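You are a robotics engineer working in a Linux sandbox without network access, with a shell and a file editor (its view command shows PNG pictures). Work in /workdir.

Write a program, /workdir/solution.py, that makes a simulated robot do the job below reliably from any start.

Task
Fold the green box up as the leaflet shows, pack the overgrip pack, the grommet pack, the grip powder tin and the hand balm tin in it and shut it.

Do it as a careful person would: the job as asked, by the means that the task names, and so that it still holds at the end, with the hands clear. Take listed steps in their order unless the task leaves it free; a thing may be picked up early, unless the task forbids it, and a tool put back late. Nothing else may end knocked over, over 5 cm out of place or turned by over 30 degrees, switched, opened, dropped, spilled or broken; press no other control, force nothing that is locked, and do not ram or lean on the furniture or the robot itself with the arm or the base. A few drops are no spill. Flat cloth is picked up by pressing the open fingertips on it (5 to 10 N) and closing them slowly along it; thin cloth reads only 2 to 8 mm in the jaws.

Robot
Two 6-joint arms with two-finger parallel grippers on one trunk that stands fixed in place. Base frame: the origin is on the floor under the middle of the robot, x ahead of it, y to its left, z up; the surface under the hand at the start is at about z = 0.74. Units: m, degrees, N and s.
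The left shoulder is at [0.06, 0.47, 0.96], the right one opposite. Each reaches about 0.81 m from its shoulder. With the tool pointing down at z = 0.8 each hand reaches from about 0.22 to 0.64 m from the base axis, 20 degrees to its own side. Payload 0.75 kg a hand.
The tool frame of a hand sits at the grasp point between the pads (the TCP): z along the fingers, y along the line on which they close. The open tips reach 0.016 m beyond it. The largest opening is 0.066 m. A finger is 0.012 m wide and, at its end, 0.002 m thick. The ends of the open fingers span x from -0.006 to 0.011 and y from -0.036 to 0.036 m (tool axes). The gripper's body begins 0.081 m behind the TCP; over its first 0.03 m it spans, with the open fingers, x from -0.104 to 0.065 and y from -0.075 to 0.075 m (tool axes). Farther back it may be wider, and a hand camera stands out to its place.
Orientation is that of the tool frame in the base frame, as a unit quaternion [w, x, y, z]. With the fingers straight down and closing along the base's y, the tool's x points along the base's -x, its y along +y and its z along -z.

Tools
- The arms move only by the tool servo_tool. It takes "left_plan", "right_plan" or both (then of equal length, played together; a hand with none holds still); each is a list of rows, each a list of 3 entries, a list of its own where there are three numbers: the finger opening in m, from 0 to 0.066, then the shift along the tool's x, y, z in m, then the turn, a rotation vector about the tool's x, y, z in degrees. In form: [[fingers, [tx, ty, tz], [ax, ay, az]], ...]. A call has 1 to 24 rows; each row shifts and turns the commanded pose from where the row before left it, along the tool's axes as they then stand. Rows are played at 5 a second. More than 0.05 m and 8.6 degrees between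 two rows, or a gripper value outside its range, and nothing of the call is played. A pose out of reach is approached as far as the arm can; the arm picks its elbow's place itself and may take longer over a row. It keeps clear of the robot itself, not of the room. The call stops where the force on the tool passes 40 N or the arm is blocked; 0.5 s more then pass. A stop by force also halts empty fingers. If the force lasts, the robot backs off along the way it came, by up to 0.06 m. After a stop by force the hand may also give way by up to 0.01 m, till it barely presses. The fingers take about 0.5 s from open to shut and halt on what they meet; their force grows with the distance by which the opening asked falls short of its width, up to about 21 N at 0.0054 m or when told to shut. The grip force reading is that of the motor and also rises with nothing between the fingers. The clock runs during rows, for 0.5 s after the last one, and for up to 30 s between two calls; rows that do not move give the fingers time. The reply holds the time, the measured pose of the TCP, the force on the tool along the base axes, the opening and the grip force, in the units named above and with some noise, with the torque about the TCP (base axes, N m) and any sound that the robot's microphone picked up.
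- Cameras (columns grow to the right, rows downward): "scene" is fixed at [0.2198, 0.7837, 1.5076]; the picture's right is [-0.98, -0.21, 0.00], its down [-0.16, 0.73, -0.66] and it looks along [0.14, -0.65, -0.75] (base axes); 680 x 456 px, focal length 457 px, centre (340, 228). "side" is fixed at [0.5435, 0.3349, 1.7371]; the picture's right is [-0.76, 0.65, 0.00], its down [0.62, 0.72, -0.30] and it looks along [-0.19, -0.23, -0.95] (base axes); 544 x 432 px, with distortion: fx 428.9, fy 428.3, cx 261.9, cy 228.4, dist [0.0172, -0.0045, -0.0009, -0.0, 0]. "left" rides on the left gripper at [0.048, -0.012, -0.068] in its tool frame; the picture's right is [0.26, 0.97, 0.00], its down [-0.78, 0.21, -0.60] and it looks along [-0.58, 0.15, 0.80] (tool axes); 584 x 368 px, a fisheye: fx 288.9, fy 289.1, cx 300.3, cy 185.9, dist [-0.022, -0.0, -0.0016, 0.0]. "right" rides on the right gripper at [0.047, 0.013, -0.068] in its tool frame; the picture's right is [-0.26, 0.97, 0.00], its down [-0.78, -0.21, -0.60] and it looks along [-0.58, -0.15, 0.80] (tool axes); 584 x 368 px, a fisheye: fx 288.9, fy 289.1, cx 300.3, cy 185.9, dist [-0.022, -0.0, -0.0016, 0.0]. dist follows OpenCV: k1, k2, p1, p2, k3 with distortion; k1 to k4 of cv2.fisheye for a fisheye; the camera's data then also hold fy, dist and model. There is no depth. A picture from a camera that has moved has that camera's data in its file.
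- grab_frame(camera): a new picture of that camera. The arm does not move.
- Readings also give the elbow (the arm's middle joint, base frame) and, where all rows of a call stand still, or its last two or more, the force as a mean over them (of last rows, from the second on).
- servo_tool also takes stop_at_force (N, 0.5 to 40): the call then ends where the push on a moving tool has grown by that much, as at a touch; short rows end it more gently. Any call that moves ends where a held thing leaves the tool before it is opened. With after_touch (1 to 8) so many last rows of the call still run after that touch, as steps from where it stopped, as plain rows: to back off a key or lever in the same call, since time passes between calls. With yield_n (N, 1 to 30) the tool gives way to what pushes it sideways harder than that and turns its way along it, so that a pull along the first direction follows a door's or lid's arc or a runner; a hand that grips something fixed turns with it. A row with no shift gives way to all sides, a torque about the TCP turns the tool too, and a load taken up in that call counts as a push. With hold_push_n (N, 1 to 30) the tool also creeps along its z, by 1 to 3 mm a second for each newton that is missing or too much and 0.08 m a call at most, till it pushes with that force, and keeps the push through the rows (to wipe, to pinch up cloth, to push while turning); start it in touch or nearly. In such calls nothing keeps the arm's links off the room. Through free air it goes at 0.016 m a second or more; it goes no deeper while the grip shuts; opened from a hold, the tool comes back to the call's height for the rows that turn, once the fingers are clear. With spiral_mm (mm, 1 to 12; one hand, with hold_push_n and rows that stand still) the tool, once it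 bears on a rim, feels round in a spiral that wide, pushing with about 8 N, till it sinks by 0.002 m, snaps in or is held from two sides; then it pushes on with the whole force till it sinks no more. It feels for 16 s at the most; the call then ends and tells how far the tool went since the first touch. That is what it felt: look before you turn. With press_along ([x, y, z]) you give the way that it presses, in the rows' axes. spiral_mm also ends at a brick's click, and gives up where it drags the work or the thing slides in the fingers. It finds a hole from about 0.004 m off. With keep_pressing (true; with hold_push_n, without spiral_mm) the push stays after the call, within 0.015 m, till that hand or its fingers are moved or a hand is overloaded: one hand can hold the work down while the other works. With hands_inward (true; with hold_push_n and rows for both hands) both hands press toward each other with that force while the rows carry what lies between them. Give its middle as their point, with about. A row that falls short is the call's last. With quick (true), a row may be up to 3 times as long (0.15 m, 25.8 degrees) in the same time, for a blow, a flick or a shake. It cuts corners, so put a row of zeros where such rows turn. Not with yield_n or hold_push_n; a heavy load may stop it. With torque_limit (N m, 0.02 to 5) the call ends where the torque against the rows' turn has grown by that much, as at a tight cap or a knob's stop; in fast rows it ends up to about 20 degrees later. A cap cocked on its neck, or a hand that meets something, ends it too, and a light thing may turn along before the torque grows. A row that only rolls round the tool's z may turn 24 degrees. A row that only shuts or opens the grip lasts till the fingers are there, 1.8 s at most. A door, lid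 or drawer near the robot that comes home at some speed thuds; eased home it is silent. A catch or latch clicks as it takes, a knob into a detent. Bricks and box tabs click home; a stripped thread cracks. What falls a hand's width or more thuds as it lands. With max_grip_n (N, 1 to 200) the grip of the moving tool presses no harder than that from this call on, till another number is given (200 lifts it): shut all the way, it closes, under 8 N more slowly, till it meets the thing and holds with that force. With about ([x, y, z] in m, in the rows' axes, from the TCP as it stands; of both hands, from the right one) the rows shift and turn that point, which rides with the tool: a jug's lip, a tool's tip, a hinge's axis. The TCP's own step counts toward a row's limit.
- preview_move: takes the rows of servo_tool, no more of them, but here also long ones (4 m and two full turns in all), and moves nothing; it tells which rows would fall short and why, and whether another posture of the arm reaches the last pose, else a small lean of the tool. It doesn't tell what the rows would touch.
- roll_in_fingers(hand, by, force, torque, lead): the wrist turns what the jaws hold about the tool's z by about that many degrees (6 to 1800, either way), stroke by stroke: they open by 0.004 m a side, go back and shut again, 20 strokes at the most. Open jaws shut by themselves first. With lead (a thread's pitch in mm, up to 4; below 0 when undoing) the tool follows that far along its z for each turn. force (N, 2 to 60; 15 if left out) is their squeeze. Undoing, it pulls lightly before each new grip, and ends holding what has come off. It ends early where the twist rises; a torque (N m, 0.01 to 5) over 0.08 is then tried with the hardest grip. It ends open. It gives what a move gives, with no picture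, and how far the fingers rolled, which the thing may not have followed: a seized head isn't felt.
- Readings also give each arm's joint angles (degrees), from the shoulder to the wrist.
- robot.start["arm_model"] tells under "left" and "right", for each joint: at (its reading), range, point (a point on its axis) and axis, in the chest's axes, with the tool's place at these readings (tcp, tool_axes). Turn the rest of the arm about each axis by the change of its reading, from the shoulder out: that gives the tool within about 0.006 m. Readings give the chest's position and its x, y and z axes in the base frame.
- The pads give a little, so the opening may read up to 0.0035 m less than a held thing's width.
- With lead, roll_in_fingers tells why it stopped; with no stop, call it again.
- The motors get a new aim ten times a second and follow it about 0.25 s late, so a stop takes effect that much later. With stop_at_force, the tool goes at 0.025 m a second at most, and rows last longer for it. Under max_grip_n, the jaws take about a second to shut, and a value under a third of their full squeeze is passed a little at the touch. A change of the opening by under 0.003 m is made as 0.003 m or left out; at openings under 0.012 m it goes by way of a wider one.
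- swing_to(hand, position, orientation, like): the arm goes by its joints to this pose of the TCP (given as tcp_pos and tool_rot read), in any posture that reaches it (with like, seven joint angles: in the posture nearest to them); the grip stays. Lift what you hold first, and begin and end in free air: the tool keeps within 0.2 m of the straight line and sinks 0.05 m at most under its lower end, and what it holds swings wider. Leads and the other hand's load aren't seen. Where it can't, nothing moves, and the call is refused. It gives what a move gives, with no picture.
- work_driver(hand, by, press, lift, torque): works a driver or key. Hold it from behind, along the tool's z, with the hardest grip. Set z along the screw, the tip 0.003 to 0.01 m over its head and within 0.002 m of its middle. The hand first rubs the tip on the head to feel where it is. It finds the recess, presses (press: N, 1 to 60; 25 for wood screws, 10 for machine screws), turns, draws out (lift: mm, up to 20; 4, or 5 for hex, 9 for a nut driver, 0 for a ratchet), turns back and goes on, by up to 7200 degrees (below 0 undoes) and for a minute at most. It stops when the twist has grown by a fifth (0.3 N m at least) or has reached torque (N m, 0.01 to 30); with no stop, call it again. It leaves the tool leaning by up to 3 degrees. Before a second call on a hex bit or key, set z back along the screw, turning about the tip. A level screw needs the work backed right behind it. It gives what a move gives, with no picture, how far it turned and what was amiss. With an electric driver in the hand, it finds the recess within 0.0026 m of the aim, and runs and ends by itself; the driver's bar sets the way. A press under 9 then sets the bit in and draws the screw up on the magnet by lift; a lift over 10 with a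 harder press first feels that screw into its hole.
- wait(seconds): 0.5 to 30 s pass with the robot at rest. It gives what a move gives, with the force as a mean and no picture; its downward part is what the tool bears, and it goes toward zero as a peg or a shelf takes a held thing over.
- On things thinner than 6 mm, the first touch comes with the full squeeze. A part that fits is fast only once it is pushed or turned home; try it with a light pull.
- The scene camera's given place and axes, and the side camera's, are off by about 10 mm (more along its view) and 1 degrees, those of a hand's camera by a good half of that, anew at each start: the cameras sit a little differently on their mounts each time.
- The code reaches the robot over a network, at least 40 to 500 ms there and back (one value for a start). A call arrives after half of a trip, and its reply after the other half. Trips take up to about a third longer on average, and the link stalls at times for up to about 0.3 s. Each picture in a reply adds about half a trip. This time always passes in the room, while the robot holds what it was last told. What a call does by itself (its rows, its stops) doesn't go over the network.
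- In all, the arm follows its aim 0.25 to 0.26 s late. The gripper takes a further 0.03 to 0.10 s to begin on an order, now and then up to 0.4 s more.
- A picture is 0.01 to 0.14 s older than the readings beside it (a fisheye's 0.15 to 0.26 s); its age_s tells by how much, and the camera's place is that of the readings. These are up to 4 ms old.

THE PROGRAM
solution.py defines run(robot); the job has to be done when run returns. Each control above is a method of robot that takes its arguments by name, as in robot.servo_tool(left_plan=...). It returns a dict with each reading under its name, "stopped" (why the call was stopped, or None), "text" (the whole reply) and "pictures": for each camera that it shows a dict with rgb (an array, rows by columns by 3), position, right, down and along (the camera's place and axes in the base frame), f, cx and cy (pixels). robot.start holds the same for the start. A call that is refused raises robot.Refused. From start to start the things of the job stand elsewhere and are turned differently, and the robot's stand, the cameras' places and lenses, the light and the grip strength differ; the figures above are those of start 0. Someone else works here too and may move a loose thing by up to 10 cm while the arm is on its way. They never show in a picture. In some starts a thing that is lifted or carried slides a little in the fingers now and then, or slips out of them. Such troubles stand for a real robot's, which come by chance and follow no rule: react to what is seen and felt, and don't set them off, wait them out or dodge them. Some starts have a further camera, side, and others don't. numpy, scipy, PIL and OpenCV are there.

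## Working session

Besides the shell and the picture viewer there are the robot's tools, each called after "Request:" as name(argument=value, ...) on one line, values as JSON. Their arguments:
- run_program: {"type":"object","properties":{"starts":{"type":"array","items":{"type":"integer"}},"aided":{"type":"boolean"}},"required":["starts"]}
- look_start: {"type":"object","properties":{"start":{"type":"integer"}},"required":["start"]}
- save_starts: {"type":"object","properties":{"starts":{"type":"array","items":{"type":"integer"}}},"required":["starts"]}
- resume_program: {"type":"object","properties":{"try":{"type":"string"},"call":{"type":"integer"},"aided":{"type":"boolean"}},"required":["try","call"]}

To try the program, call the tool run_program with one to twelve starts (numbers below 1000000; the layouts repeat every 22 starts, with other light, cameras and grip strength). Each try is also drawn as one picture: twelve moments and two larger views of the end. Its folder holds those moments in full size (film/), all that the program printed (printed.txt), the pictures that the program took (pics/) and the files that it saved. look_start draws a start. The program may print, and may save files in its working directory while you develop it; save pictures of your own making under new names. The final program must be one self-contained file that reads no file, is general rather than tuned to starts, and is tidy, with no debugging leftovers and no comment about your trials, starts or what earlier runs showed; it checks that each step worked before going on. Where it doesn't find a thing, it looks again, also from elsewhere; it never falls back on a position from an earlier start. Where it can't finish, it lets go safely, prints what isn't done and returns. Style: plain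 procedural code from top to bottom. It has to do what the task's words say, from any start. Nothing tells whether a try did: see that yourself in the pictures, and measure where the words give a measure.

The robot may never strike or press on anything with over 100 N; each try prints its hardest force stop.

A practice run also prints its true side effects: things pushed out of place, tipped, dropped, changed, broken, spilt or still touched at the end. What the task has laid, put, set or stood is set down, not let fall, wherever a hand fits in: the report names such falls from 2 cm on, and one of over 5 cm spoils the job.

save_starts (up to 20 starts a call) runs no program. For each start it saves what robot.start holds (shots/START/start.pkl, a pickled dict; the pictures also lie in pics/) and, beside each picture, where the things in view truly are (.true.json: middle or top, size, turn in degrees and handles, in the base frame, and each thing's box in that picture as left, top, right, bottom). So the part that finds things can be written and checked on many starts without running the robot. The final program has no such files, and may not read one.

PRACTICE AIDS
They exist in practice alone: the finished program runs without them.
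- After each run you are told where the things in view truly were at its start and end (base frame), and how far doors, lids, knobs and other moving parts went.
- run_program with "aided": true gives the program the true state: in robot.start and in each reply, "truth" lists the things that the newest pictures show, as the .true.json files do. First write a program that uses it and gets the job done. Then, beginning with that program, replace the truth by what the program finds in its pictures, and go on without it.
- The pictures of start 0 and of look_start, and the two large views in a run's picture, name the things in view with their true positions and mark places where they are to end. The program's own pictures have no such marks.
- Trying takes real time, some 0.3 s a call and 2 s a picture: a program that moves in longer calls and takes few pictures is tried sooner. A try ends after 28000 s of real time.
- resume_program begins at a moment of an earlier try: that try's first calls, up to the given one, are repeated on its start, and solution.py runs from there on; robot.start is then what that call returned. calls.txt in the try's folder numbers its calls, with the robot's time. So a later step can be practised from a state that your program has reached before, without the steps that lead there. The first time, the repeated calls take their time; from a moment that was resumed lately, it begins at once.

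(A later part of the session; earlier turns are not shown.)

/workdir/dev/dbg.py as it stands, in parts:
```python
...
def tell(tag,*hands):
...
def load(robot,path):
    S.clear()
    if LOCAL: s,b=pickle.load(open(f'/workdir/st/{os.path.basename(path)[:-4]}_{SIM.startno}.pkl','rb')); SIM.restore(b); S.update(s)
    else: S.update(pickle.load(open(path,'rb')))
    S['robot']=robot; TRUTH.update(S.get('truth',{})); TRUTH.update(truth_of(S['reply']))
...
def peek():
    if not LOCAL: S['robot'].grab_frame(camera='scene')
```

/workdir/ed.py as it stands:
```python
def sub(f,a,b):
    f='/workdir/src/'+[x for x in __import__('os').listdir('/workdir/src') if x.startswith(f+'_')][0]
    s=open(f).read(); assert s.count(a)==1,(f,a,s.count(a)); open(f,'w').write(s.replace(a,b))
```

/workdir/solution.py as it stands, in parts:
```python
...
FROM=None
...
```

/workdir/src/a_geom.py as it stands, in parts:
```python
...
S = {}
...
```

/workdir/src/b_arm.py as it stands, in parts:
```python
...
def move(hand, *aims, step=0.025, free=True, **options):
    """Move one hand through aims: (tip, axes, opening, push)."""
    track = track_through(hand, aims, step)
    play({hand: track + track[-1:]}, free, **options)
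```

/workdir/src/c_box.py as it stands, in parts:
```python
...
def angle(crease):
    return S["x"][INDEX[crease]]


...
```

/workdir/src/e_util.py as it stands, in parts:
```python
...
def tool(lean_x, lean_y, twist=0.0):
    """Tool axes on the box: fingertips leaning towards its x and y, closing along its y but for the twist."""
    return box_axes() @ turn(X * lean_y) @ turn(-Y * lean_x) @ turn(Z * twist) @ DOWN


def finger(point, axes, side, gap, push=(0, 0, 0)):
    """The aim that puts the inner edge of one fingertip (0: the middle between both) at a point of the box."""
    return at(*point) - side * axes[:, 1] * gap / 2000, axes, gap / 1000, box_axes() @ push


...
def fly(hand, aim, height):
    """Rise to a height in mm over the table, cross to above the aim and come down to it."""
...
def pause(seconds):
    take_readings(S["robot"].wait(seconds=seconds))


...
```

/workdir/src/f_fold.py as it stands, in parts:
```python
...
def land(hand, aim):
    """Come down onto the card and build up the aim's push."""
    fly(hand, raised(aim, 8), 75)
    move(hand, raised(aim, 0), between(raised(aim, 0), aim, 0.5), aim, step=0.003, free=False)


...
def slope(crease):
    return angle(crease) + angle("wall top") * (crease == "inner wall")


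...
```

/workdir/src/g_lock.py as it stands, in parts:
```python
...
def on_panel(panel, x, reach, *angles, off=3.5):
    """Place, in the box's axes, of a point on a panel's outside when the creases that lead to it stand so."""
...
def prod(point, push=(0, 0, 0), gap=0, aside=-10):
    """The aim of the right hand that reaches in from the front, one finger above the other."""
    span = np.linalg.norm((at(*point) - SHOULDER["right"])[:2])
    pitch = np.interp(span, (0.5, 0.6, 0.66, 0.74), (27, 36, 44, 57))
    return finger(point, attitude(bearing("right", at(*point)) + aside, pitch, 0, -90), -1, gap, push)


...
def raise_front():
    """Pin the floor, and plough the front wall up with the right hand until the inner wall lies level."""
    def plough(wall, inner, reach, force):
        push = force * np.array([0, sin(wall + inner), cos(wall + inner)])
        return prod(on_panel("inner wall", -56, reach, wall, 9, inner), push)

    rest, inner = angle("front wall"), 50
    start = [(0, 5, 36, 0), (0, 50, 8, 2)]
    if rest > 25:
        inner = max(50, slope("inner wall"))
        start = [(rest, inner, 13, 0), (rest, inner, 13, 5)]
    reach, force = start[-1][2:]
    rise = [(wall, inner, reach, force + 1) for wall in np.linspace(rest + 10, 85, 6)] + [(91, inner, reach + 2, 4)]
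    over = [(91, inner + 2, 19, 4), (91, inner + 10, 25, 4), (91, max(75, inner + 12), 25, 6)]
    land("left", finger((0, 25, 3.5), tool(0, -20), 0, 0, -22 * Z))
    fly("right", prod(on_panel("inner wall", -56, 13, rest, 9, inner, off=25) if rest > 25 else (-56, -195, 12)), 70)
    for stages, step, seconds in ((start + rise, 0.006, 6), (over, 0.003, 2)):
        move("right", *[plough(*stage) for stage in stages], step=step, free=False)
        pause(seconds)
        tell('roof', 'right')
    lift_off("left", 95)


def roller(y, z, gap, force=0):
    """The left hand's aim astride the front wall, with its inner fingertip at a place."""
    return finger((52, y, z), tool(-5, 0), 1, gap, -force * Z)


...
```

```bash
cd /workdir && ./mkstate 064_start139 fold_ears 408 && ./mkstate 063_start130 fold_ears 408 && ./mkstate 061_start113 fold_ears 396 && ./mkstate 060_start109 fold_ears 371
cat > dev/x_pinch.py <<'E'
def run(robot):
    load(robot,f'/workdir/runs/{FROM[0]}/{FROM[1]}.pkl'); S['clicks']=0
    gap=35
    for a in (roller(gap-79,17,gap),roller(gap-79,13,gap)):
        move("left",a,step=0.004,free=False); peek(); tell('down','left')
    move("left", roller(-51, 12, 27), roller(-64, 6, 8), roller(-71, 5, 0), roller(-73, 5, 0), step=0.003, free=False)
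    peek(); tell('pinched','left')
E
grep -n "peek\|^def tell" dev/dbg.py | head -5; grep -c truth runs/064_start139/calls.txt; sed -n 405,412p runs/064_start139/calls.txt | cut -c1-200
EXTRA=dev/x_pinch.py ./mk 064_start139 c408 x
```

```text
358,233,-8,-0,-0,42,-0,0,0,85,86,85,-0,85,83,85,-0
356,208,-8,-0,-0,41,-0,0,0,85,84,87,0,86,83,86,-0
358,205,-8,-0,-0,44,0,0,0,84,83,86,-0,86,84,85,-0
358,207,-10,-0,-0,43,-0,-0,0,87,85,86,0,86,83,85,-0
13:def tell(tag,*hands):
60:def tell_reach(h,track):
66:def peek():
0
405 775.7 s servo_tool
406 779.9 s servo_tool
407 781.5 s servo_tool
408 785.5 s servo_tool
409 788.0 s servo_tool
410 789.8 s servo_tool
411 795.1 s servo_tool
412 797.1 s servo_tool
```

Request:
resume_program(try="064_start139", call=408, aided=true)

```text
start 139: the program ran to its end; ended at 792 s after 6 calls; force stops 0; side effects: kit box front is still touched; kit box inner is still touched; picture: runs/065_start139/film.png
truly, at the start (base frame, m): green box middle [0.358, 0.238, 0.741], turned -7.0 degrees; overgrip pack middle [0.419, -0.044, 0.758], turned -65.0 degrees; green box inside top [0.358, 0.24, 0.743], turned -7.0 degrees; grommet pack middle [0.454, -0.116, 0.758], turned -65.0 degrees; grip powder tin middle [0.324, -0.087, 0.758], turned -65.0 degrees; hand balm tin middle [0.358, -0.159, 0.758], turned -65.0 degrees; green box front wall middle [0.345, 0.136, 0.741], turned to -0.0 degrees (shut 90.0, open 0.0); green box wall top middle [0.341, 0.106, 0.741], turned to -0.0 degrees (shut 90.0, open 0.0); green box right side middle [0.47, 0.224, 0.741], turned to -0.0 degrees (shut 90.0, open 0.0); green box left side middle [0.246, 0.253, 0.741], turned to -0.0 degrees (shut 90.0, open 0.0); green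 box right front ear middle [0.457, 0.122, 0.741], turned to -0.0 degrees (shut 90.0, open 0.0); green box inner wall middle [0.337, 0.077, 0.741], turned to -0.0 degrees (shut 90.0, open 0.0); green box left front ear middle [0.233, 0.151, 0.741], turned to -0.0 degrees (shut 90.0, open 0.0); green box back wall middle [0.371, 0.341, 0.741], turned to -0.0 degrees (shut 90.0, open 0.0); goods board middle [0.386, -0.102, 0.746], turned -65.0 degrees; green box right back ear middle [0.483, 0.326, 0.741], turned to 0.0 degrees (shut 90.0, open 0.0)
truly, at the end (base frame, m): green box middle [0.355, 0.232, 0.743], turned -8.0 degrees; overgrip pack middle [0.419, -0.044, 0.758], turned -65.0 degrees; green box inside top [0.355, 0.234, 0.744], turned -8.0 degrees; grommet pack middle [0.454, -0.116, 0.758], turned -65.0 degrees; grip powder tin middle [0.324, -0.087, 0.758], turned -65.0 degrees; hand balm tin middle [0.358, -0.159, 0.758], turned -65.0 degrees; green box right front ear middle [0.402, 0.151, 0.769], turned to 90.0 degrees (shut 90.0, open 0.0); green box front wall middle [0.344, 0.156, 0.768], turned to 90.5 degrees (shut 90.0, open 0.0); green box inner wall middle [0.345, 0.162, 0.772], turned to 121.4 degrees (shut 90.0, open 0.0); green box wall top middle [0.344, 0.159, 0.796], turned to 58.0 degrees (shut 90.0, open 0.0); green box right side middle [0.441, 0.219, 0.769], turned to 87.6 degrees (shut 90.0, open 0.0); green box left front ear middle [0.287, 0.167, 0.769], turned to 90.0 degrees (shut 90.0, open 0.0); green box left side middle [0.268, 0.244, 0.769], turned to 87.6 degrees (shut 90.0, open 0.0); green box right back ear middle [0.423, 0.298, 0.772], turned to 85.3 degrees (shut 90.0, open 0.0); green box left back ear middle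 [0.307, 0.315, 0.772], turned to 85.1 degrees (shut 90.0, open 0.0); green box back wall middle [0.369, 0.334, 0.744], turned to -1.1 degrees (shut 90.0, open 0.0)
truly, parts that move: green box front wall turns from 90 (shut) to 0 (open) degrees: -0 at the start, -0.3 to 91.3 on the way, 90.5 at the end; green box wall top turns from 90 (shut) to 0 (open) degrees: -0 at the start, -0.1 to 58 on the way, 58 at the end; green box right side turns from 90 (shut) to 0 (open) degrees: -0 at the start, -0 to 143.5 on the way, 87.6 at the end; green box left side turns from 90 (shut) to 0 (open) degrees: -0 at the start, -0 to 145.3 on the way, 87.6 at the end; green box right front ear turns from 90 (shut) to 0 (open) degrees: -0 at the start, -15.3 to 145.3 on the way, 90 at the end; green box inner wall turns from 90 (shut) to 0 (open) degrees: -0 at the start, -0 to 121.5 on the way, 121.4 at the end; green box left front ear turns from 90 (shut) to 0 (open) degrees: -0 at the start, -20.1 to 150 on the way, 90 at the end; green box back wall turns from 90 (shut) to 0 (open) degrees: -0 at the start, -1.1 to 0.2 on the way, -1.1 at the end
```

```bash
cd /workdir && cat runs/065_start139/out.txt | sed -E 's/ (L|R)(S|FE|BE|W)=[-0-9]+//g' | cut -c1-170; EXTRA=dev/x_pinch.py ./mk 063_start130 c408 x
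```

```text
[410] down: F=90 T=29 I=117 x=355 y=230 yaw=-9 |l miss 1,-2,2 g35/2 F 14,-11,1  
[412] down: I=120 y=232 |l miss 0,1,-1 g36/2 F 3,-4,5  
[414] pinched: T=58 I=121 |l miss 0,-0,-0 g8/28 F -11,10,6  
```

Request:
resume_program(try="063_start130", call=408, aided=true)

```text
start 130: the program ran to its end; ended at 830 s after 6 calls; force stops 1, the hardest at 40 N; side effects: kit box front is still touched; kit box inner is still touched; picture: runs/066_start130/film.png
truly, at the start (base frame, m): green box middle [0.405, 0.143, 0.741], turned 14.0 degrees; overgrip pack middle [0.295, -0.122, 0.758], turned -4.0 degrees; green box inside top [0.405, 0.145, 0.743], turned 14.0 degrees; grommet pack middle [0.375, -0.127, 0.758], turned -4.0 degrees; grip powder tin middle [0.286, -0.226, 0.758], turned -4.0 degrees; hand balm tin middle [0.366, -0.231, 0.758], turned -4.0 degrees; green box left side middle [0.296, 0.115, 0.741], turned to -0.0 degrees (shut 90.0, open 0.0); green box left back ear middle [0.27, 0.214, 0.741], turned to 0.0 degrees (shut 90.0, open 0.0); green box left front ear middle [0.322, 0.016, 0.741], turned to -0.0 degrees (shut 90.0, open 0.0); green box back wall middle [0.38, 0.243, 0.741], turned to -0.0 degrees (shut 90.0, open 0.0); green box front wall middle [0.431, 0.043, 0.741], turned to -0.0 degrees (shut 90.0, open 0.0); green box wall top middle [0.439, 0.014, 0.741], turned to -0.0 degrees (shut 90.0, open 0.0); goods board middle [0.329, -0.179, 0.746], turned -4.0 degrees; green box inner wall middle [0.446, -0.014, 0.741], turned to -0.0 degrees (shut 90.0, open 0.0); green box right side middle [0.515, 0.171, 0.741], turned to -0.0 degrees (shut 90.0, open 0.0); green box left lid wing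 middle [0.255, 0.316, 0.741], turned to 0.0 degrees (shut 90.0, open 0.0)
truly, at the end (base frame, m): green box middle [0.356, 0.207, 0.743], turned -9.0 degrees; overgrip pack middle [0.294, -0.123, 0.758], turned -4.0 degrees; green box inside top [0.356, 0.208, 0.744], turned -9.0 degrees; grommet pack middle [0.374, -0.128, 0.758], turned -4.0 degrees; grip powder tin middle [0.286, -0.228, 0.758], turned -4.0 degrees; hand balm tin middle [0.366, -0.233, 0.758], turned -4.0 degrees; green box right front ear middle [0.402, 0.125, 0.769], turned to 90.0 degrees (shut 90.0, open 0.0); green box front wall middle [0.344, 0.131, 0.768], turned to 90.5 degrees (shut 90.0, open 0.0); green box inner wall middle [0.345, 0.137, 0.772], turned to 121.7 degrees (shut 90.0, open 0.0); green box wall top middle [0.344, 0.134, 0.796], turned to 57.7 degrees (shut 90.0, open 0.0); green box right side middle [0.442, 0.193, 0.769], turned to 87.6 degrees (shut 90.0, open 0.0); green box left front ear middle [0.287, 0.143, 0.769], turned to 90.0 degrees (shut 90.0, open 0.0); green box left side middle [0.269, 0.22, 0.769], turned to 87.6 degrees (shut 90.0, open 0.0); green box right back ear middle [0.425, 0.272, 0.772], turned to 85.7 degrees (shut 90.0, open 0.0); green box left back ear middle [0.31, 0.289, 0.772], turned to 86.6 degrees (shut 90.0, open 0.0); green box back wall middle [0.372, 0.309, 0.744], turned to -1.1 degrees (shut 90.0, open 0.0)
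truly, parts that move: green box left side turns from 90 (shut) to 0 (open) degrees: -0 at the start, -0 to 147 on the way, 87.6 at the end; green box left back ear turns from 90 (shut) to 0 (open) degrees: 0 at the start, -25 to 149.6 on the way, 86.6 at the end; green box left front ear turns from 90 (shut) to 0 (open) degrees: -0 at the start, -24.7 to 146.4 on the way, 90 at the end; green box back wall turns from 90 (shut) to 0 (open) degrees: -0 at the start, -1.1 to 0.1 on the way, -1.1 at the end; green box front wall turns from 90 (shut) to 0 (open) degrees: -0 at the start, -0.5 to 91.3 on the way, 90.5 at the end; green box wall top turns from 90 (shut) to 0 (open) degrees: -0 at the start, -0 to 57.7 on the way, 57.7 at the end; green box inner wall turns from 90 (shut) to 0 (open) degrees: -0 at the start, -0 to 123.2 on the way, 121.7 at the end; green box right side turns from 90 (shut) to 0 (open) degrees: -0 at the start, -0 to 145.4 on the way, 87.6 at the end
```

```bash
cd /workdir && cat runs/066_start130/out.txt | sed -E 's/ (L|R)(S|FE|BE|W)=[-0-9]+//g' | cut -c1-170; EXTRA=dev/x_pinch.py ./mk 061_start113 c396 x
```

```text
[410] down: F=89 T=29 I=117 x=358 y=203 yaw=-9 |l miss 1,-1,2 g35/1 F 9,-6,-4  
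[412] down: I=118 |l miss 1,-1,1 g35/2 F 3,-4,7  
[414] pinched: F=90 T=58 I=122 x=356 y=207 |l miss -2,1,0 g8/25 F -15,11,3  
```

Request:
resume_program(try="061_start113", call=396, aided=true)

```text
start 113: the program ran to its end; ended at 800 s after 7 calls; force stops 0; side effects: kit box front is still touched; kit box inner is still touched; picture: runs/067_start113/film.png
truly, at the start (base frame, m): green box middle [0.34, 0.171, 0.741], turned -3.0 degrees; overgrip pack middle [0.483, -0.219, 0.758], turned -129.0 degrees; green box inside top [0.34, 0.172, 0.743], turned -3.0 degrees; grommet pack middle [0.432, -0.281, 0.758], turned -129.0 degrees; grip powder tin middle [0.404, -0.151, 0.758], turned -129.0 degrees; hand balm tin middle [0.353, -0.213, 0.758], turned -129.0 degrees; green box wall top middle [0.333, 0.038, 0.741], turned to -0.0 degrees (shut 90.0, open 0.0); green box inner wall middle [0.331, 0.008, 0.741], turned to -0.0 degrees (shut 90.0, open 0.0); green box front wall middle [0.334, 0.068, 0.741], turned to -0.0 degrees (shut 90.0, open 0.0); green box left front ear middle [0.221, 0.075, 0.741], turned to -0.0 degrees (shut 90.0, open 0.0); goods board middle [0.417, -0.214, 0.746], turned -129.0 degrees; green box left side middle [0.227, 0.177, 0.741], turned to -0.0 degrees (shut 90.0, open 0.0); green box right front ear middle [0.447, 0.062, 0.741], turned to -0.0 degrees (shut 90.0, open 0.0); red t-shirt middle [0.667, -0.394, 0.772], its own corners (two of the hem, then the upper outer ends) [[0.746, -0.39, 0.741], [0.674, -0.398, 0.741], [0.618, -0.296, 0.741], [0.722, -0.471, 0.741]], the middle of its top edge [0.583, -0.372, 0.745], 21% lying open; green box right side middle [0.453, 0.164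, 0.741], turned to -0.0 degrees (shut 90.0, open 0.0); green box back wall middle [0.346, 0.274, 0.741], turned to -0.0 degrees (shut 90.0, open 0.0)
truly, at the end (base frame, m): green box middle [0.36, 0.2, 0.742], turned -8.0 degrees; overgrip pack middle [0.483, -0.219, 0.758], turned -129.0 degrees; green box inside top [0.36, 0.202, 0.743], turned -8.0 degrees; grommet pack middle [0.432, -0.281, 0.758], turned -129.0 degrees; grip powder tin middle [0.404, -0.151, 0.758], turned -129.0 degrees; hand balm tin middle [0.353, -0.213, 0.758], turned -129.0 degrees; green box right front ear middle [0.407, 0.12, 0.769], turned to 90.0 degrees (shut 90.0, open 0.0); green box inner wall middle [0.35, 0.131, 0.772], turned to 120.7 degrees (shut 90.0, open 0.0); green box front wall middle [0.349, 0.125, 0.768], turned to 90.5 degrees (shut 90.0, open 0.0); green box wall top middle [0.349, 0.128, 0.796], turned to 58.7 degrees (shut 90.0, open 0.0); green box right side middle [0.446, 0.188, 0.768], turned to 87.7 degrees (shut 90.0, open 0.0); green box left front ear middle [0.292, 0.136, 0.769], turned to 90.0 degrees (shut 90.0, open 0.0); green box left side middle [0.273, 0.213, 0.768], turned to 87.7 degrees (shut 90.0, open 0.0); green box right back ear middle [0.428, 0.267, 0.77], turned to 85.5 degrees (shut 90.0, open 0.0); green box left back ear middle [0.312, 0.283, 0.77], turned to 86.2 degrees (shut 90.0, open 0.0); green box back wall middle [0.374, 0.303, 0.742], turned to -0.3 degrees (shut 90.0, open 0.0)
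truly, parts that move: green box wall top turns from 90 (shut) to 0 (open) degrees: -0 at the start, -1.3 to 58.7 on the way, 58.7 at the end; green box inner wall turns from 90 (shut) to 0 (open) degrees: -0 at the start, -0 to 120.9 on the way, 120.7 at the end; green box front wall turns from 90 (shut) to 0 (open) degrees: -0 at the start, -0.4 to 91.8 on the way, 90.5 at the end; green box left front ear turns from 90 (shut) to 0 (open) degrees: -0 at the start, -24.9 to 145.7 on the way, 90 at the end; green box left side turns from 90 (shut) to 0 (open) degrees: -0 at the start, -0 to 147.1 on the way, 87.7 at the end; green box right front ear turns from 90 (shut) to 0 (open) degrees: -0 at the start, -18.9 to 146 on the way, 90 at the end; green box right side turns from 90 (shut) to 0 (open) degrees: -0 at the start, -0 to 144.9 on the way, 87.7 at the end; green box back wall turns from 90 (shut) to 0 (open) degrees: -0 at the start, -0.5 to 0.2 on the way, -0.3 at the end
```

```bash
cd /workdir && cat runs/067_start113/out.txt | sed -E 's/ (L|R)(S|FE|BE|W)=[-0-9]+//g' | cut -c1-170
```

```text
[397] STOP: F=90 T=55 I=121 x=356 y=200 yaw=-8 stopped in row 1 (left hand): the held thing left the tool; the commanded pose is now the measured one 
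[399] down: F=88 T=43 I=106 |l miss 3,-3,4 g33/1 F 14,-12,-7  
[401] down:  |l miss 3,-2,5 g36/0 F -2,1,6  
[403] pinched: F=90 T=59 I=121 x=360 |l miss 8,-3,10 g8/22 F -13,13,9  
```

```bash
cd /workdir && python - <<'E'
from ed import sub
sub('g','''            move("left", roller(gap - 79, 17, gap), roller(gap - 79, 7, gap), step=0.004, free=False)
            move("left", roller(-52, 7, 27), roller(-71, 7, 0), roller(-73, 7, 0), step=0.003, free=False)
''','''            move("left", roller(gap - 79, 17, gap), roller(gap - 79, 13, gap), step=0.004, free=False)
            down = roller(-51, 12, 27), roller(-64, 6, 8), roller(-71, 5, 0), roller(-73, 5, 0)
            move("left", *down, step=0.003, free=False)
''')
E
for r in 060_start109 061_start113 063_start130 064_start134 064_start141; do echo == $r; sed -n '/saved inner/,/saved lock_front/p' runs/$r/out.txt | grep -v "press\|rolled\|pinched" | sed -E 's/ (L|R)(BE|W)=[-0-9]+//g; s/ [0-9]+\/[0-9]+//g' | cut -c1-150 | head -14; done
```

```text
== 060_start109
saved inner call 356
[364] roof: F=91 T=9 I=57 LS=85 RS=84 LFE=98 RFE=96 |r miss 1,1,-1 g0/19 F 0,-12,8  
[366] roof: T=11 I=77 LFE=92 RFE=92 |r miss 0,0,-2 g0/19 F -0,-10,8  
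[369] both: T=10 I=114 LFE=90 RFE=90 |l miss -1,1,-2 g41/0 F 16,-11,-2  
[377] SETBACK the inner wall is not down:   
[391] look 0.69 0.69 0.69 err -5,-5,-1 F~-0(52) T~-0(17) I~43(76): F=52 I=76 B=-0 LS=86 RS=86 LFE=86 RFE=85 x=363 y=212 tilt=0  
[396] look 0.95 err -3,-1,0 T~-0(17) I~90(76) LFE~80(86) LBE~23(86) RFE~90(85):   
saved inner call 396
[402] roof: F=69 T=23 I=91 LFE=88 RFE=92 |r miss 2,-1,-3 g0/17 F 0,-9,7  
[404] roof: F=76 T=25 I=98 LS=90 RS=90 RFE=89 |r miss 2,-1,-4 g0/17 F -1,-8,9  
[407] both: I=99 y=210 |l miss -1,-10,5 g42/2 F 14,-17,2  
[432] look 0.89 err -3,-1,-0 LBE~23(86): T=79 I=100 B=-0 y=110  
saved lock_front call 432
== 061_start113
saved inner call 381
[389] roof: F=92 T=27 I=33 LS=84 RS=84 LFE=108 RFE=106 |r miss 1,-1,-2 g0/23 F -1,-16,9  
[391] roof: T=37 I=50 LFE=105 RFE=103 |r miss 2,-1,-3 g0/23 F -1,-15,9  
[394] both: T=49 I=71 LFE=94 RFE=94 |l miss -2,-1,1 g41/0 F 12,-9,0  
[404] SETBACK the inner wall is not down:   
[417] look 0.93 err 5,2,0 T~-0(19) I~95(78): F=53 T=19 I=78 B=0 LS=86 RS=85 LFE=85 RFE=85 x=356 y=204 tilt=0  
saved inner call 417
[423] roof: F=69 T=29 I=86 RS=87 LFE=88 RFE=94 |r miss 1,-0,-1 g0/26 F -0,-11,6  
[425] roof: F=76 I=94 LS=90 RS=90 RFE=89 |r miss 1,-1,-2 g0/26 F 1,-0,7  
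[428] both: F=77 T=24 I=100 LFE=89 |l miss -2,-8,4 g43/7 F 13,-16,2  
[439] STOP: T=58 I=121 x=367 y=196 stopped in row 4 (left hand): the held thing left the tool; the commanded pose is now the measured one 
[458] look 0.93 err 5,2,0 : T=79 I=100 y=105  
saved lock_front call 458
== 063_start130
saved inner call 393
[401] roof: F=91 T=9 I=55 LS=85 RS=84 LFE=103 RFE=100 |r miss 2,1,-0 g0/18 F 0,-15,8  
[403] roof: T=12 I=76 LFE=95 RFE=94 |r miss 2,0,-2 g0/18 F -1,-11,10  
[406] both: F=90 T=10 I=113 LFE=90 RFE=90 |l miss -1,1,-2 g41/0 F 15,-11,-2  
[416] SETBACK the inner wall is not down:   
[430] look 0.90 err 1,3,-0 T~-0(14) I~92(80): F=52 T=14 I=80 B=-0 LS=87 RS=86 LFE=86 RFE=84 x=361 y=212 tilt=0  
saved inner call 430
[436] roof: F=68 T=20 I=95 RS=87 LFE=89 RFE=95 |r miss -1,2,-3 g0/19 F -1,-10,6  
[438] roof: F=77 I=100 LS=88 RS=92 RFE=101 |r miss -1,1,-2 g0/20 F 1,-1,10  
[441] both: T=16 I=104 RFE=100 y=209 |l miss -2,-9,6 g43/6 F 17,-17,2  
[443] STOP: F=81 T=18 RFE=99 x=367 y=203 stopped in row 13 (left hand): the force on the tool passed its limit at 40 N (the readings are from after th
[443] SETBACK stopped in row 13 (left hand): the force on the tool passed its limit at 40 N (the readings are from after the stop); the commanded pose
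[457] look 0.93 err 2,4,-0 T~-0(17) I~95(80): F=41 I=80 LS=87 RS=86 LFE=86 RFE=84 x=357 y=198  
saved inner call 457
== 064_start134
saved inner call 427
[435] roof: F=86 T=52 I=9 LS=85 LFE=89 RFE=89 |r miss 2,-0,0 g0/26 F 2,-12,8  
[437] roof: F=91 T=65 I=13 LFE=99 RFE=99 |r miss 1,-0,-2 g0/25 F 2,-18,10  
[440] both: T=92 I=17 LS=90 RS=90 LFE=94 RFE=94 y=294 |l miss -0,-1,3 g40/0 F 11,-7,1  
[465] look 0.91 err -5,-2,-0 T~79(84) I~100(95): I=95 y=163  
saved lock_front call 465
== 064_start141
saved inner call 394
[402] roof: F=91 T=12 I=50 LS=84 RS=83 LFE=95 RFE=94 |r miss 1,-0,-0 g0/24 F -0,-12,6  
[404] roof: T=16 I=71 |r miss -0,0,-2 g0/24 F -1,-7,7  
[407] both: F=89 I=109 LFE=90 RFE=90 y=211 |l miss -2,1,-4 g41/0 F 15,-9,-3  
[420] STOP: T=60 I=119 LS=88 RS=88 x=369 y=200 yaw=-8 stopped in row 4 (left hand): the held thing left the tool; the commanded pose is now the measur
[437] look 0.92 err 3,-1,-0 : T=80 I=99 y=109  
saved lock_front call 437
```

```bash
cd /workdir && python - <<'E'
from ed import sub
sub('g','''    rest, inner = angle("front wall"), 50
    start = [(0, 5, 36, 0), (0, 50, 8, 2)]
    if rest > 25:
        inner = max(50, slope("inner wall"))
        start = [(rest, inner, 13, 0), (rest, inner, 13, 5)]
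    reach, force = start[-1][2:]
''','''    rest, before = angle("front wall"), (-56, -195, 12)
    start = [(0, 5, 36, 0), (0, 50, 8, 2)]
    if rest > 25:
        inner, reach = (0, -9) if slope("inner wall") > 75 else (max(50, slope("inner wall")), 13)
        before = on_panel("inner wall", -56, reach, rest, 9, inner) - 24 * Y
        start = [(rest, inner, reach, 0), (rest, inner, reach, 5)]
    _, inner, reach, force = start[-1]
''')
sub('g','''    fly("right", prod(on_panel("inner wall", -56, 13, rest, 9, inner, off=25) if rest > 25 else (-56, -195, 12)), 70)
    for stages, step, seconds in ((start + rise, 0.006, 6), (over, 0.003, 2)):
''','''    fly("right", prod(before), 70)
    for stages, step, seconds in ((start + rise, 0.006, 6), (over if inner else rise[-1:], 0.003, 2)):
''')
E
./mkstate 064_start139 fold_ears 430; ./mkstate 064_start139 fold_ears 467; UNTIL=lock_front ./mk 064_start139 c430 lock_front
```

```text
363,239,-7,54,-0,94,-0,0,0,85,86,84,-0,85,83,85,-0
368,225,-8,44,-0,95,-0,0,0,85,86,85,0,85,81,86,-0
```

Request:
resume_program(try="064_start139", call=430, aided=true)

```text
start 139: the program ran to its end; ended at 1390 s after 249 calls; force stops 4, the hardest at 49 N; side effects: none; picture: runs/068_start139/film.png
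truly, at the start (base frame, m): green box middle [0.358, 0.238, 0.741], turned -7.0 degrees; overgrip pack middle [0.419, -0.044, 0.758], turned -65.0 degrees; green box inside top [0.358, 0.24, 0.743], turned -7.0 degrees; grommet pack middle [0.454, -0.116, 0.758], turned -65.0 degrees; grip powder tin middle [0.324, -0.087, 0.758], turned -65.0 degrees; hand balm tin middle [0.358, -0.159, 0.758], turned -65.0 degrees; green box front wall middle [0.345, 0.136, 0.741], turned to -0.0 degrees (shut 90.0, open 0.0); green box wall top middle [0.341, 0.106, 0.741], turned to -0.0 degrees (shut 90.0, open 0.0); green box right side middle [0.47, 0.224, 0.741], turned to -0.0 degrees (shut 90.0, open 0.0); green box left side middle [0.246, 0.253, 0.741], turned to -0.0 degrees (shut 90.0, open 0.0); green box right front ear middle [0.457, 0.122, 0.741], turned to -0.0 degrees (shut 90.0, open 0.0); green box inner wall middle [0.337, 0.077, 0.741], turned to -0.0 degrees (shut 90.0, open 0.0); green box left front ear middle [0.233, 0.151, 0.741], turned to -0.0 degrees (shut 90.0, open 0.0); green box back wall middle [0.371, 0.341, 0.741], turned to -0.0 degrees (shut 90.0, open 0.0); goods board middle [0.386, -0.102, 0.746], turned -65.0 degrees; green box right back ear middle [0.483, 0.326, 0.741], turned to 0.0 degrees (shut 90.0, open 0.0)
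truly, at the end (base frame, m): green box middle [0.358, 0.128, 0.741], turned -8.0 degrees; overgrip pack middle [0.419, -0.044, 0.758], turned -65.0 degrees; green box inside top [0.359, 0.13, 0.743], turned -8.0 degrees; grommet pack middle [0.454, -0.116, 0.758], turned -65.0 degrees; grip powder tin middle [0.324, -0.087, 0.758], turned -65.0 degrees; hand balm tin middle [0.358, -0.159, 0.758], turned -65.0 degrees; green box inner wall middle [0.344, 0.019, 0.815], turned to 43.9 degrees (shut 90.0, open 0.0); green box wall top middle [0.344, 0.019, 0.787], turned to -1.3 degrees (shut 90.0, open 0.0); green box front wall middle [0.346, 0.037, 0.763], turned to 52.9 degrees (shut 90.0, open 0.0); green box right front ear middle [0.417, 0.044, 0.777], turned to 84.3 degrees (shut 90.0, open 0.0); green box left front ear middle [0.289, 0.063, 0.771], turned to 87.5 degrees (shut 90.0, open 0.0); green box right side middle [0.454, 0.116, 0.766], turned to 68.1 degrees (shut 90.0, open 0.0); green box left side middle [0.27, 0.14, 0.768], turned to 84.0 degrees (shut 90.0, open 0.0); goods board middle [0.386, -0.102, 0.746], turned -65.0 degrees; green box right back ear middle [0.437, 0.195, 0.777], turned to 84.4 degrees (shut 90.0, open 0.0); green box left back ear middle [0.309, 0.212, 0.771], turned to 84.2 degrees (shut 90.0, open 0.0)
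truly, parts that move: green box front wall turns from 90 (shut) to 0 (open) degrees: -0 at the start, -0 to 92.6 on the way, 52.9 at the end; green box wall top turns from 90 (shut) to 0 (open) degrees: -0 at the start, -16 to 37.4 on the way, -1.3 at the end; green box right side turns from 90 (shut) to 0 (open) degrees: -0 at the start, -0 to 90.6 on the way, 68.1 at the end; green box left side turns from 90 (shut) to 0 (open) degrees: -0 at the start, -0 to 90.5 on the way, 84 at the end; green box right front ear turns from 90 (shut) to 0 (open) degrees: -0 at the start, -0 to 115.2 on the way, 84.3 at the end; green box inner wall turns from 90 (shut) to 0 (open) degrees: -0 at the start, -0 to 135.6 on the way, 43.9 at the end; green box left front ear turns from 90 (shut) to 0 (open) degrees: -0 at the start, -0 to 118.5 on the way, 87.5 at the end; green box back wall turns from 90 (shut) to 0 (open) degrees: -0 at the start, -2.9 to 1.4 on the way, -0.5 at the end
inner 430; inner 468; inner 506; inner 544; inner 582; ", line 1689, in run
    f(); save(f.__name__)
    ~^^
  File "solution.py", line 1320, in lock_front
    raise RuntimeError("the front wall does not lock")
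RuntimeError: the front wall does not lock
```

```bash
cd /workdir && cat runs/068_start139/out.txt | sed -E 's/ (L|R)(BE|W)=[-0-9]+//g; s/ [0-9]+\/[0-9]+//g' | cut -c1-170 | head -40
```

```text
saved inner call 430
[437] roof: F=92 T=16 I=80 LS=85 RS=84 LFE=115 RFE=84 x=356 y=238 yaw=-7 |r miss -1,1,1 g0/23 F -2,-19,8  
[439] roof:  |r miss -1,1,1 g0/22 F -1,-16,8  
[442] both: F=49 T=19 I=99 LS=86 RS=87 LFE=88 x=361 y=266 yaw=-11 |l miss 0,-6,18 g41/1 F 5,-6,18  
[444] STOP: I=102 B=-1 LS=90 RS=90 stopped in row 6 (left hand): the force on the tool passed its limit at 49 N (the readings are from after the stop); the commanded pose
[444] SETBACK stopped in row 6 (left hand): the force on the tool passed its limit at 49 N (the readings are from after the stop); the commanded pose is now the measured 
[458] look 0.96 err 8,0,0 T~-0(17) I~95(80): T=17 I=80 B=-0 LS=86 RS=85 x=363 y=277  
[461] pinched: LS=89 x=360 |l miss -0,-1,-1 g2/30 F -6,1,-5  
[468] look 0.92 err 7,-0,0 T~-0(17) I~94(80): LS=86 y=225 yaw=-8  
saved inner call 468
[475] roof: F=91 RS=84 LFE=101 RFE=97 |r miss -3,1,1 g0/23 F -1,-16,5  
[477] roof:  |r miss -3,1,1 g0/23 F -2,-15,6  
[480] both: F=48 T=19 I=100 RS=87 LFE=88 RFE=84 x=364 y=253 yaw=-11 |l miss 1,-9,17 g41/0 F 5,-7,18  
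[482] STOP: T=20 I=102 LS=90 RS=91 RFE=88 stopped in row 7 (left hand): the force on the tool passed its limit at 44 N (the readings are from after the stop); the command
[482] SETBACK stopped in row 7 (left hand): the force on the tool passed its limit at 44 N (the readings are from after the stop); the commanded pose is now the measured 
[496] look 0.95 err 7,-1,1 T~-0(17) I~95(80): T=17 I=80 LS=86 RS=85 RFE=84 x=366 y=264  
[499] pinched: LS=89 |l miss 3,-0,1 g2/29 F -7,4,1  
[506] look 0.91 err 8,-1,-0 T~-0(17) I~94(80): LS=86 x=361 y=223 yaw=-8  
saved inner call 506
[513] roof: F=92 LS=84 RS=83 LFE=118 RFE=115 |r miss -2,2,1 g0/23 F -1,-19,7  
[515] roof:  |r miss -2,2,1 g0/23 F -2,-17,6  
[518] both: F=52 T=20 I=101 LS=89 RS=90 LFE=91 RFE=88 x=370 y=250 yaw=-11 |l miss 3,-3,15 g41/0 F 1,-4,11  
[520] STOP: B=-1 x=374 y=245 stopped in row 8 (left hand): the force on the tool passed its limit at 45 N (the readings are from after the stop); the commanded pose is no
[520] SETBACK stopped in row 8 (left hand): the force on the tool passed its limit at 45 N (the readings are from after the stop); the commanded pose is now the measured 
[534] look 0.95 err 7,-1,-0 T~-0(17) I~96(80): F=53 T=17 I=80 B=-0 LS=86 RS=85 LFE=88 RFE=84 y=249  
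[537] pinched: LS=88 x=371 y=247 |l miss -0,-3,0 g2/29 F -8,4,-0  
[544] look 0.91 err 7,-1,0 T~-0(17) I~95(80): LS=86 x=360 y=224 yaw=-8  
saved inner call 544
[551] roof: F=92 RS=83 LFE=114 RFE=105 |r miss -1,2,4 g0/21 F -0,-17,8  
[553] roof:  |r miss -1,2,4 g0/20 F 0,-15,7  
[556] both: F=48 T=19 I=103 LS=90 RS=90 LFE=92 RFE=90 y=244 yaw=-13 |l miss 2,-7,16 g41/0 F 5,-7,11  
[558] STOP: LFE=101 RFE=99 y=242 stopped in row 7 (left hand): the force on the tool passed its limit at 44 N (the readings are from after the stop); the commanded pose i
[558] SETBACK stopped in row 7 (left hand): the force on the tool passed its limit at 44 N (the readings are from after the stop); the commanded pose is now the measured 
[572] look 0.95 err 7,-0,-0 T~-0(17) I~95(80): F=49 T=17 I=80 LS=86 RS=85 LFE=88 RFE=84 y=244  
[575] pinched: LS=89 |l miss 2,-0,1 g2/29 F -9,4,1  
[582] look 0.92 err 7,-1,-0 T~-0(17) I~94(80) RFE~80(84): LS=86 y=224 yaw=-8  
saved inner call 582
[589] roof: F=92 T=27 I=73 RS=83 LFE=116 RFE=107 |r miss 1,4,6 g0/23 F -2,-17,9  
[591] roof:  |r miss 1,4,6 g0/23 F -1,-22,8  
[594] both: F=49 T=16 I=75 LFE=87 RFE=83 y=261 yaw=-12 |l miss -1,-0,-5 g41/0 F 14,-10,-3  
```

```bash
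cd /workdir && python - <<'E'
from ed import sub
s=open('src/g_lock.py').read()
a=s.index('    _, inner, reach, force = start[-1]'); b=s.index("        pause(seconds)")
sub('g',s[a:b],'''    _, inner, reach, force = start[-1]
    rise = [(wall, inner, reach, force + 1) for wall in np.linspace(rest + 10, 85, 6)] + [(91, inner, reach + 2, 4)]
    over = [plough(91, inner + 2, 19, 4), plough(91, inner + 10, 25, 4), plough(91, max(75, inner + 12), 25, 6)]
    if not inner:
        over = [prod((-56, -80, 52), 4 * Y, 44), prod((-56, -81, 19), -6 * Z, 44)]
    land("left", finger((0, 25, 3.5), tool(0, -20), 0, 0, -22 * Z))
    fly("right", prod(before), 70)
    for aims, step, seconds in (([plough(*stage) for stage in start + rise], 0.006, 6), (over, 0.003, 2)):
        move("right", *aims, step=step, free=False)
''')
sub('g','''until the inner wall lies level."""
''','''until the inner wall lies level.

    If the inner wall is bent over already, one finger pushes the front wall and the other comes down on top.
    """
''')
E
cat > dev/x_once.py <<'E'
def look(*a,**k): raise RuntimeError('end')
E
EXTRA=dev/x_once.py UNTIL=lock_front ./mk 064_start139 c430 lock_front
```

```text
(no output)
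```

Request:
resume_program(try="064_start139", call=430, aided=true)

```text
start 139: the program ran to its end; ended at 883 s after 23 calls; force stops 1, the hardest at 40 N; side effects: none; picture: runs/069_start139/film.png
truly, at the start (base frame, m): green box middle [0.358, 0.238, 0.741], turned -7.0 degrees; overgrip pack middle [0.419, -0.044, 0.758], turned -65.0 degrees; green box inside top [0.358, 0.24, 0.743], turned -7.0 degrees; grommet pack middle [0.454, -0.116, 0.758], turned -65.0 degrees; grip powder tin middle [0.324, -0.087, 0.758], turned -65.0 degrees; hand balm tin middle [0.358, -0.159, 0.758], turned -65.0 degrees; green box front wall middle [0.345, 0.136, 0.741], turned to -0.0 degrees (shut 90.0, open 0.0); green box wall top middle [0.341, 0.106, 0.741], turned to -0.0 degrees (shut 90.0, open 0.0); green box right side middle [0.47, 0.224, 0.741], turned to -0.0 degrees (shut 90.0, open 0.0); green box left side middle [0.246, 0.253, 0.741], turned to -0.0 degrees (shut 90.0, open 0.0); green box right front ear middle [0.457, 0.122, 0.741], turned to -0.0 degrees (shut 90.0, open 0.0); green box inner wall middle [0.337, 0.077, 0.741], turned to -0.0 degrees (shut 90.0, open 0.0); green box left front ear middle [0.233, 0.151, 0.741], turned to -0.0 degrees (shut 90.0, open 0.0); green box back wall middle [0.371, 0.341, 0.741], turned to -0.0 degrees (shut 90.0, open 0.0); goods board middle [0.386, -0.102, 0.746], turned -65.0 degrees; green box right back ear middle [0.483, 0.326, 0.741], turned to 0.0 degrees (shut 90.0, open 0.0)
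truly, at the end (base frame, m): green box middle [0.369, 0.255, 0.742], turned -11.0 degrees; overgrip pack middle [0.419, -0.044, 0.758], turned -65.0 degrees; green box inside top [0.369, 0.257, 0.743], turned -11.0 degrees; grommet pack middle [0.454, -0.116, 0.758], turned -65.0 degrees; grip powder tin middle [0.324, -0.087, 0.758], turned -65.0 degrees; hand balm tin middle [0.358, -0.159, 0.758], turned -65.0 degrees; green box inner wall middle [0.352, 0.169, 0.803], turned to 80.1 degrees (shut 90.0, open 0.0); green box wall top middle [0.348, 0.148, 0.788], turned to 16.9 degrees (shut 90.0, open 0.0); green box front wall middle [0.351, 0.164, 0.763], turned to 53.7 degrees (shut 90.0, open 0.0); goods board middle [0.386, -0.102, 0.746], turned -65.0 degrees; green box right side middle [0.457, 0.238, 0.768], turned to 82.2 degrees (shut 90.0, open 0.0); green box left front ear middle [0.295, 0.194, 0.772], turned to 87.6 degrees (shut 90.0, open 0.0); green box right back ear middle [0.443, 0.318, 0.772], turned to 85.2 degrees (shut 90.0, open 0.0); green box left side middle [0.28, 0.272, 0.768], turned to 82.3 degrees (shut 90.0, open 0.0); green box left back ear middle [0.323, 0.341, 0.772], turned to 85.0 degrees (shut 90.0, open 0.0); green box back wall middle [0.388, 0.356, 0.742], turned to 0.0 degrees (shut 90.0, open 0.0)
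truly, parts that move: green box front wall turns from 90 (shut) to 0 (open) degrees: -0 at the start, -0 to 92.7 on the way, 53.7 at the end; green box wall top turns from 90 (shut) to 0 (open) degrees: -0 at the start, -0 to 18.2 on the way, 16.9 at the end; green box right side turns from 90 (shut) to 0 (open) degrees: -0 at the start, -0 to 84.8 on the way, 82.2 at the end; green box left side turns from 90 (shut) to 0 (open) degrees: -0 at the start, -0 to 85.6 on the way, 82.3 at the end; green box right front ear turns from 90 (shut) to 0 (open) degrees: -0 at the start, -0 to -0 on the way, -0 at the end; green box inner wall turns from 90 (shut) to 0 (open) degrees: -0 at the start, -0 to 87.5 on the way, 80.1 at the end; green box left front ear turns from 90 (shut) to 0 (open) degrees: -0 at the start, -0 to 115.6 on the way, 87.6 at the end; green box back wall turns from 90 (shut) to 0 (open) degrees: -0 at the start, -0 to 0.3 on the way, 0 at the end
inner 430; ^^^^^^^^^^^^^^^^^^^^^^^^^^^^^^^^^^^^^^^^^^^^
  File "solution.py", line 1697, in look
    def look(*a,**k): raise RuntimeError('end')
                      ^^^^^^^^^^^^^^^^^^^^^^^^^
RuntimeError: end
```

```bash
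cd /workdir && cat runs/069_start139/out.txt | sed -E 's/ (L|R)(BE|W)=[-0-9]+//g; s/ [0-9]+\/[0-9]+//g' | cut -c1-170 | grep '^\[' | head -40
```

```text
[437] roof: F=92 T=16 I=80 LS=85 RS=84 LFE=116 RFE=84 x=356 y=238 yaw=-7 |r miss -0,1,1 g0/23 F -1,-19,8  
[439] roof: I=73 LS=79 RS=79 LFE=103 y=240 |r miss 2,4,11 g45/3 F -3,-15,14  
[442] both: I=82 LS=81 RS=81 x=359 y=238 yaw=-9 |l miss 2,-8,16 g41/0 F 5,-9,16  
[444] STOP: I=88 LS=82 RS=82 LFE=100 x=363 y=236 stopped in row 7 (left hand): the force on the tool passed its limit at 40 N (the readings are from after the stop); the 
[444] SETBACK stopped in row 7 (left hand): the force on the tool passed its limit at 40 N (the readings are from after the stop); the commanded pose is now the measured 
```

```bash
cd /workdir && python - <<'E'
from ed import sub
sub('g','''        over = [prod((-56, -80, 52), 4 * Y, 44), prod((-56, -81, 19), -6 * Z, 44)]
''','''        rise, over = rise[:-1], [prod((-56, -86, 52), 3 * Y, 48), prod((-56, -85, 19), -6 * Z, 48)]
''')
sub('g','''        start = [(rest, inner, reach, 0), (rest, inner, reach, 5)]
''','''        start = [(rest, inner, reach, 0), (rest, inner, reach, 5 if inner else 2)]
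''')
E
EXTRA=dev/x_once.py UNTIL=lock_front ./mk 064_start139 c430 lock_front
```

```text
(no output)
```

Request:
resume_program(try="064_start139", call=430, aided=true)

```text
start 139: the program ran to its end; ended at 915 s after 38 calls; force stops 0; side effects: none; picture: runs/070_start139/film.png
truly, at the start (base frame, m): green box middle [0.358, 0.238, 0.741], turned -7.0 degrees; overgrip pack middle [0.419, -0.044, 0.758], turned -65.0 degrees; green box inside top [0.358, 0.24, 0.743], turned -7.0 degrees; grommet pack middle [0.454, -0.116, 0.758], turned -65.0 degrees; grip powder tin middle [0.324, -0.087, 0.758], turned -65.0 degrees; hand balm tin middle [0.358, -0.159, 0.758], turned -65.0 degrees; green box front wall middle [0.345, 0.136, 0.741], turned to -0.0 degrees (shut 90.0, open 0.0); green box wall top middle [0.341, 0.106, 0.741], turned to -0.0 degrees (shut 90.0, open 0.0); green box right side middle [0.47, 0.224, 0.741], turned to -0.0 degrees (shut 90.0, open 0.0); green box left side middle [0.246, 0.253, 0.741], turned to -0.0 degrees (shut 90.0, open 0.0); green box right front ear middle [0.457, 0.122, 0.741], turned to -0.0 degrees (shut 90.0, open 0.0); green box inner wall middle [0.337, 0.077, 0.741], turned to -0.0 degrees (shut 90.0, open 0.0); green box left front ear middle [0.233, 0.151, 0.741], turned to -0.0 degrees (shut 90.0, open 0.0); green box back wall middle [0.371, 0.341, 0.741], turned to -0.0 degrees (shut 90.0, open 0.0); goods board middle [0.386, -0.102, 0.746], turned -65.0 degrees; green box right back ear middle [0.483, 0.326, 0.741], turned to 0.0 degrees (shut 90.0, open 0.0)
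truly, at the end (base frame, m): green box middle [0.365, 0.112, 0.742], turned -8.0 degrees; overgrip pack middle [0.419, -0.044, 0.758], turned -65.0 degrees; green box inside top [0.365, 0.114, 0.743], turned -8.0 degrees; grommet pack middle [0.454, -0.116, 0.758], turned -65.0 degrees; grip powder tin middle [0.324, -0.087, 0.758], turned -65.0 degrees; hand balm tin middle [0.358, -0.159, 0.758], turned -65.0 degrees; green box wall top middle [0.354, 0.039, 0.795], turned to 78.2 degrees (shut 90.0, open 0.0); green box inner wall middle [0.355, 0.043, 0.77], turned to 100.8 degrees (shut 90.0, open 0.0); green box front wall middle [0.354, 0.036, 0.768], turned to 89.6 degrees (shut 90.0, open 0.0); green box right side middle [0.451, 0.1, 0.768], turned to 88.7 degrees (shut 90.0, open 0.0); green box left front ear middle [0.297, 0.047, 0.769], turned to 89.6 degrees (shut 90.0, open 0.0); green box right back ear middle [0.432, 0.179, 0.769], turned to 85.1 degrees (shut 90.0, open 0.0); goods board middle [0.386, -0.102, 0.746], turned -65.0 degrees; green box left side middle [0.278, 0.124, 0.768], turned to 88.7 degrees (shut 90.0, open 0.0); green box left back ear middle [0.318, 0.195, 0.769], turned to 85.0 degrees (shut 90.0, open 0.0); green box back wall middle [0.379, 0.214, 0.742], turned to -0.0 degrees (shut 90.0, open 0.0)
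truly, parts that move: green box front wall turns from 90 (shut) to 0 (open) degrees: -0 at the start, -0 to 90.6 on the way, 89.6 at the end; green box wall top turns from 90 (shut) to 0 (open) degrees: -0 at the start, -0 to 80.5 on the way, 78.2 at the end; green box right side turns from 90 (shut) to 0 (open) degrees: -0 at the start, -0 to 89.6 on the way, 88.7 at the end; green box left side turns from 90 (shut) to 0 (open) degrees: -0 at the start, -0 to 89.6 on the way, 88.7 at the end; green box right front ear turns from 90 (shut) to 0 (open) degrees: -0 at the start, -0 to -0 on the way, -0 at the end; green box inner wall turns from 90 (shut) to 0 (open) degrees: -0 at the start, -0 to 123.8 on the way, 100.8 at the end; green box left front ear turns from 90 (shut) to 0 (open) degrees: -0 at the start, -0 to 90 on the way, 89.6 at the end; green box back wall turns from 90 (shut) to 0 (open) degrees: -0 at the start, -1.2 to 0.1 on the way, -0 at the end
inner 430; 
    look(over=(0, 0))
    ~~~~^^^^^^^^^^^^^
  File "solution.py", line 1697, in look
    def look(*a,**k): raise RuntimeError('end')
                      ^^^^^^^^^^^^^^^^^^^^^^^^^
RuntimeError: end
```

```bash
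cd /workdir && cat runs/070_start139/out.txt | sed -E 's/ (L|R)(BE|W)=[-0-9]+//g; s/ [0-9]+\/[0-9]+//g' | cut -c1-170 | grep '^\[' | head -40
```

```text
[437] roof: F=88 T=16 I=80 LS=86 RS=84 LFE=89 RFE=84 x=355 y=237 yaw=-7 |r miss -0,1,1 g0/23 F -0,-11,5  
[439] roof: F=76 T=19 I=95 RS=86 LFE=88 |r miss 2,-1,2 g49/2 F -1,-3,10  
[442] both: F=82 T=21 I=108 LS=89 RS=89 LFE=89 x=352 yaw=-5 |l miss -2,-2,-4 g41/1 F 13,-12,-3  
[444] rolled: F=91 T=53 I=124 x=357 yaw=-7 |l miss 2,-2,1 g10/17 F -10,9,6  
[453] STOP: T=59 I=121 x=362 y=196 stopped in row 6 (left hand): the held thing left the tool; the commanded pose is now the measured one 
[454] press 19:  |r miss -1,2,0 g0/23 F -2,-14,15 |l miss 2,-3,-0 g8/25 F 1,1,-0  
[455] press 25:  |r miss -0,2,0 g0/23 F 0,2,18 |l miss 2,-3,-0 g8/25 F 0,1,1  
[458] press 30: T=70 I=107 LS=88 RS=88 |r miss -0,2,-0 g0/22 F 1,11,21 |l miss 2,-3,-0 g11/9 F 1,-0,0  
[461] press 33: T=80 I=99 |r miss -1,1,-2 g0/23 F 2,10,23 |l miss 2,-3,-0 g12/0 F 8,-6,-0  ['click, click']
```

```bash
cd /workdir && python - <<'E'
from ed import sub
sub('g','''[prod((-56, -86, 52), 3 * Y, 48), prod((-56, -85, 19), -6 * Z, 48)]''','''[prod((-56, -85, 52), 3 * Y, 48), prod((-56, -83, 20), Y - 6 * Z, 48)]''')
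E
EXTRA=dev/x_once.py UNTIL=lock_front ./mk 064_start139 c467 lock_front
```

```text
(no output)
```

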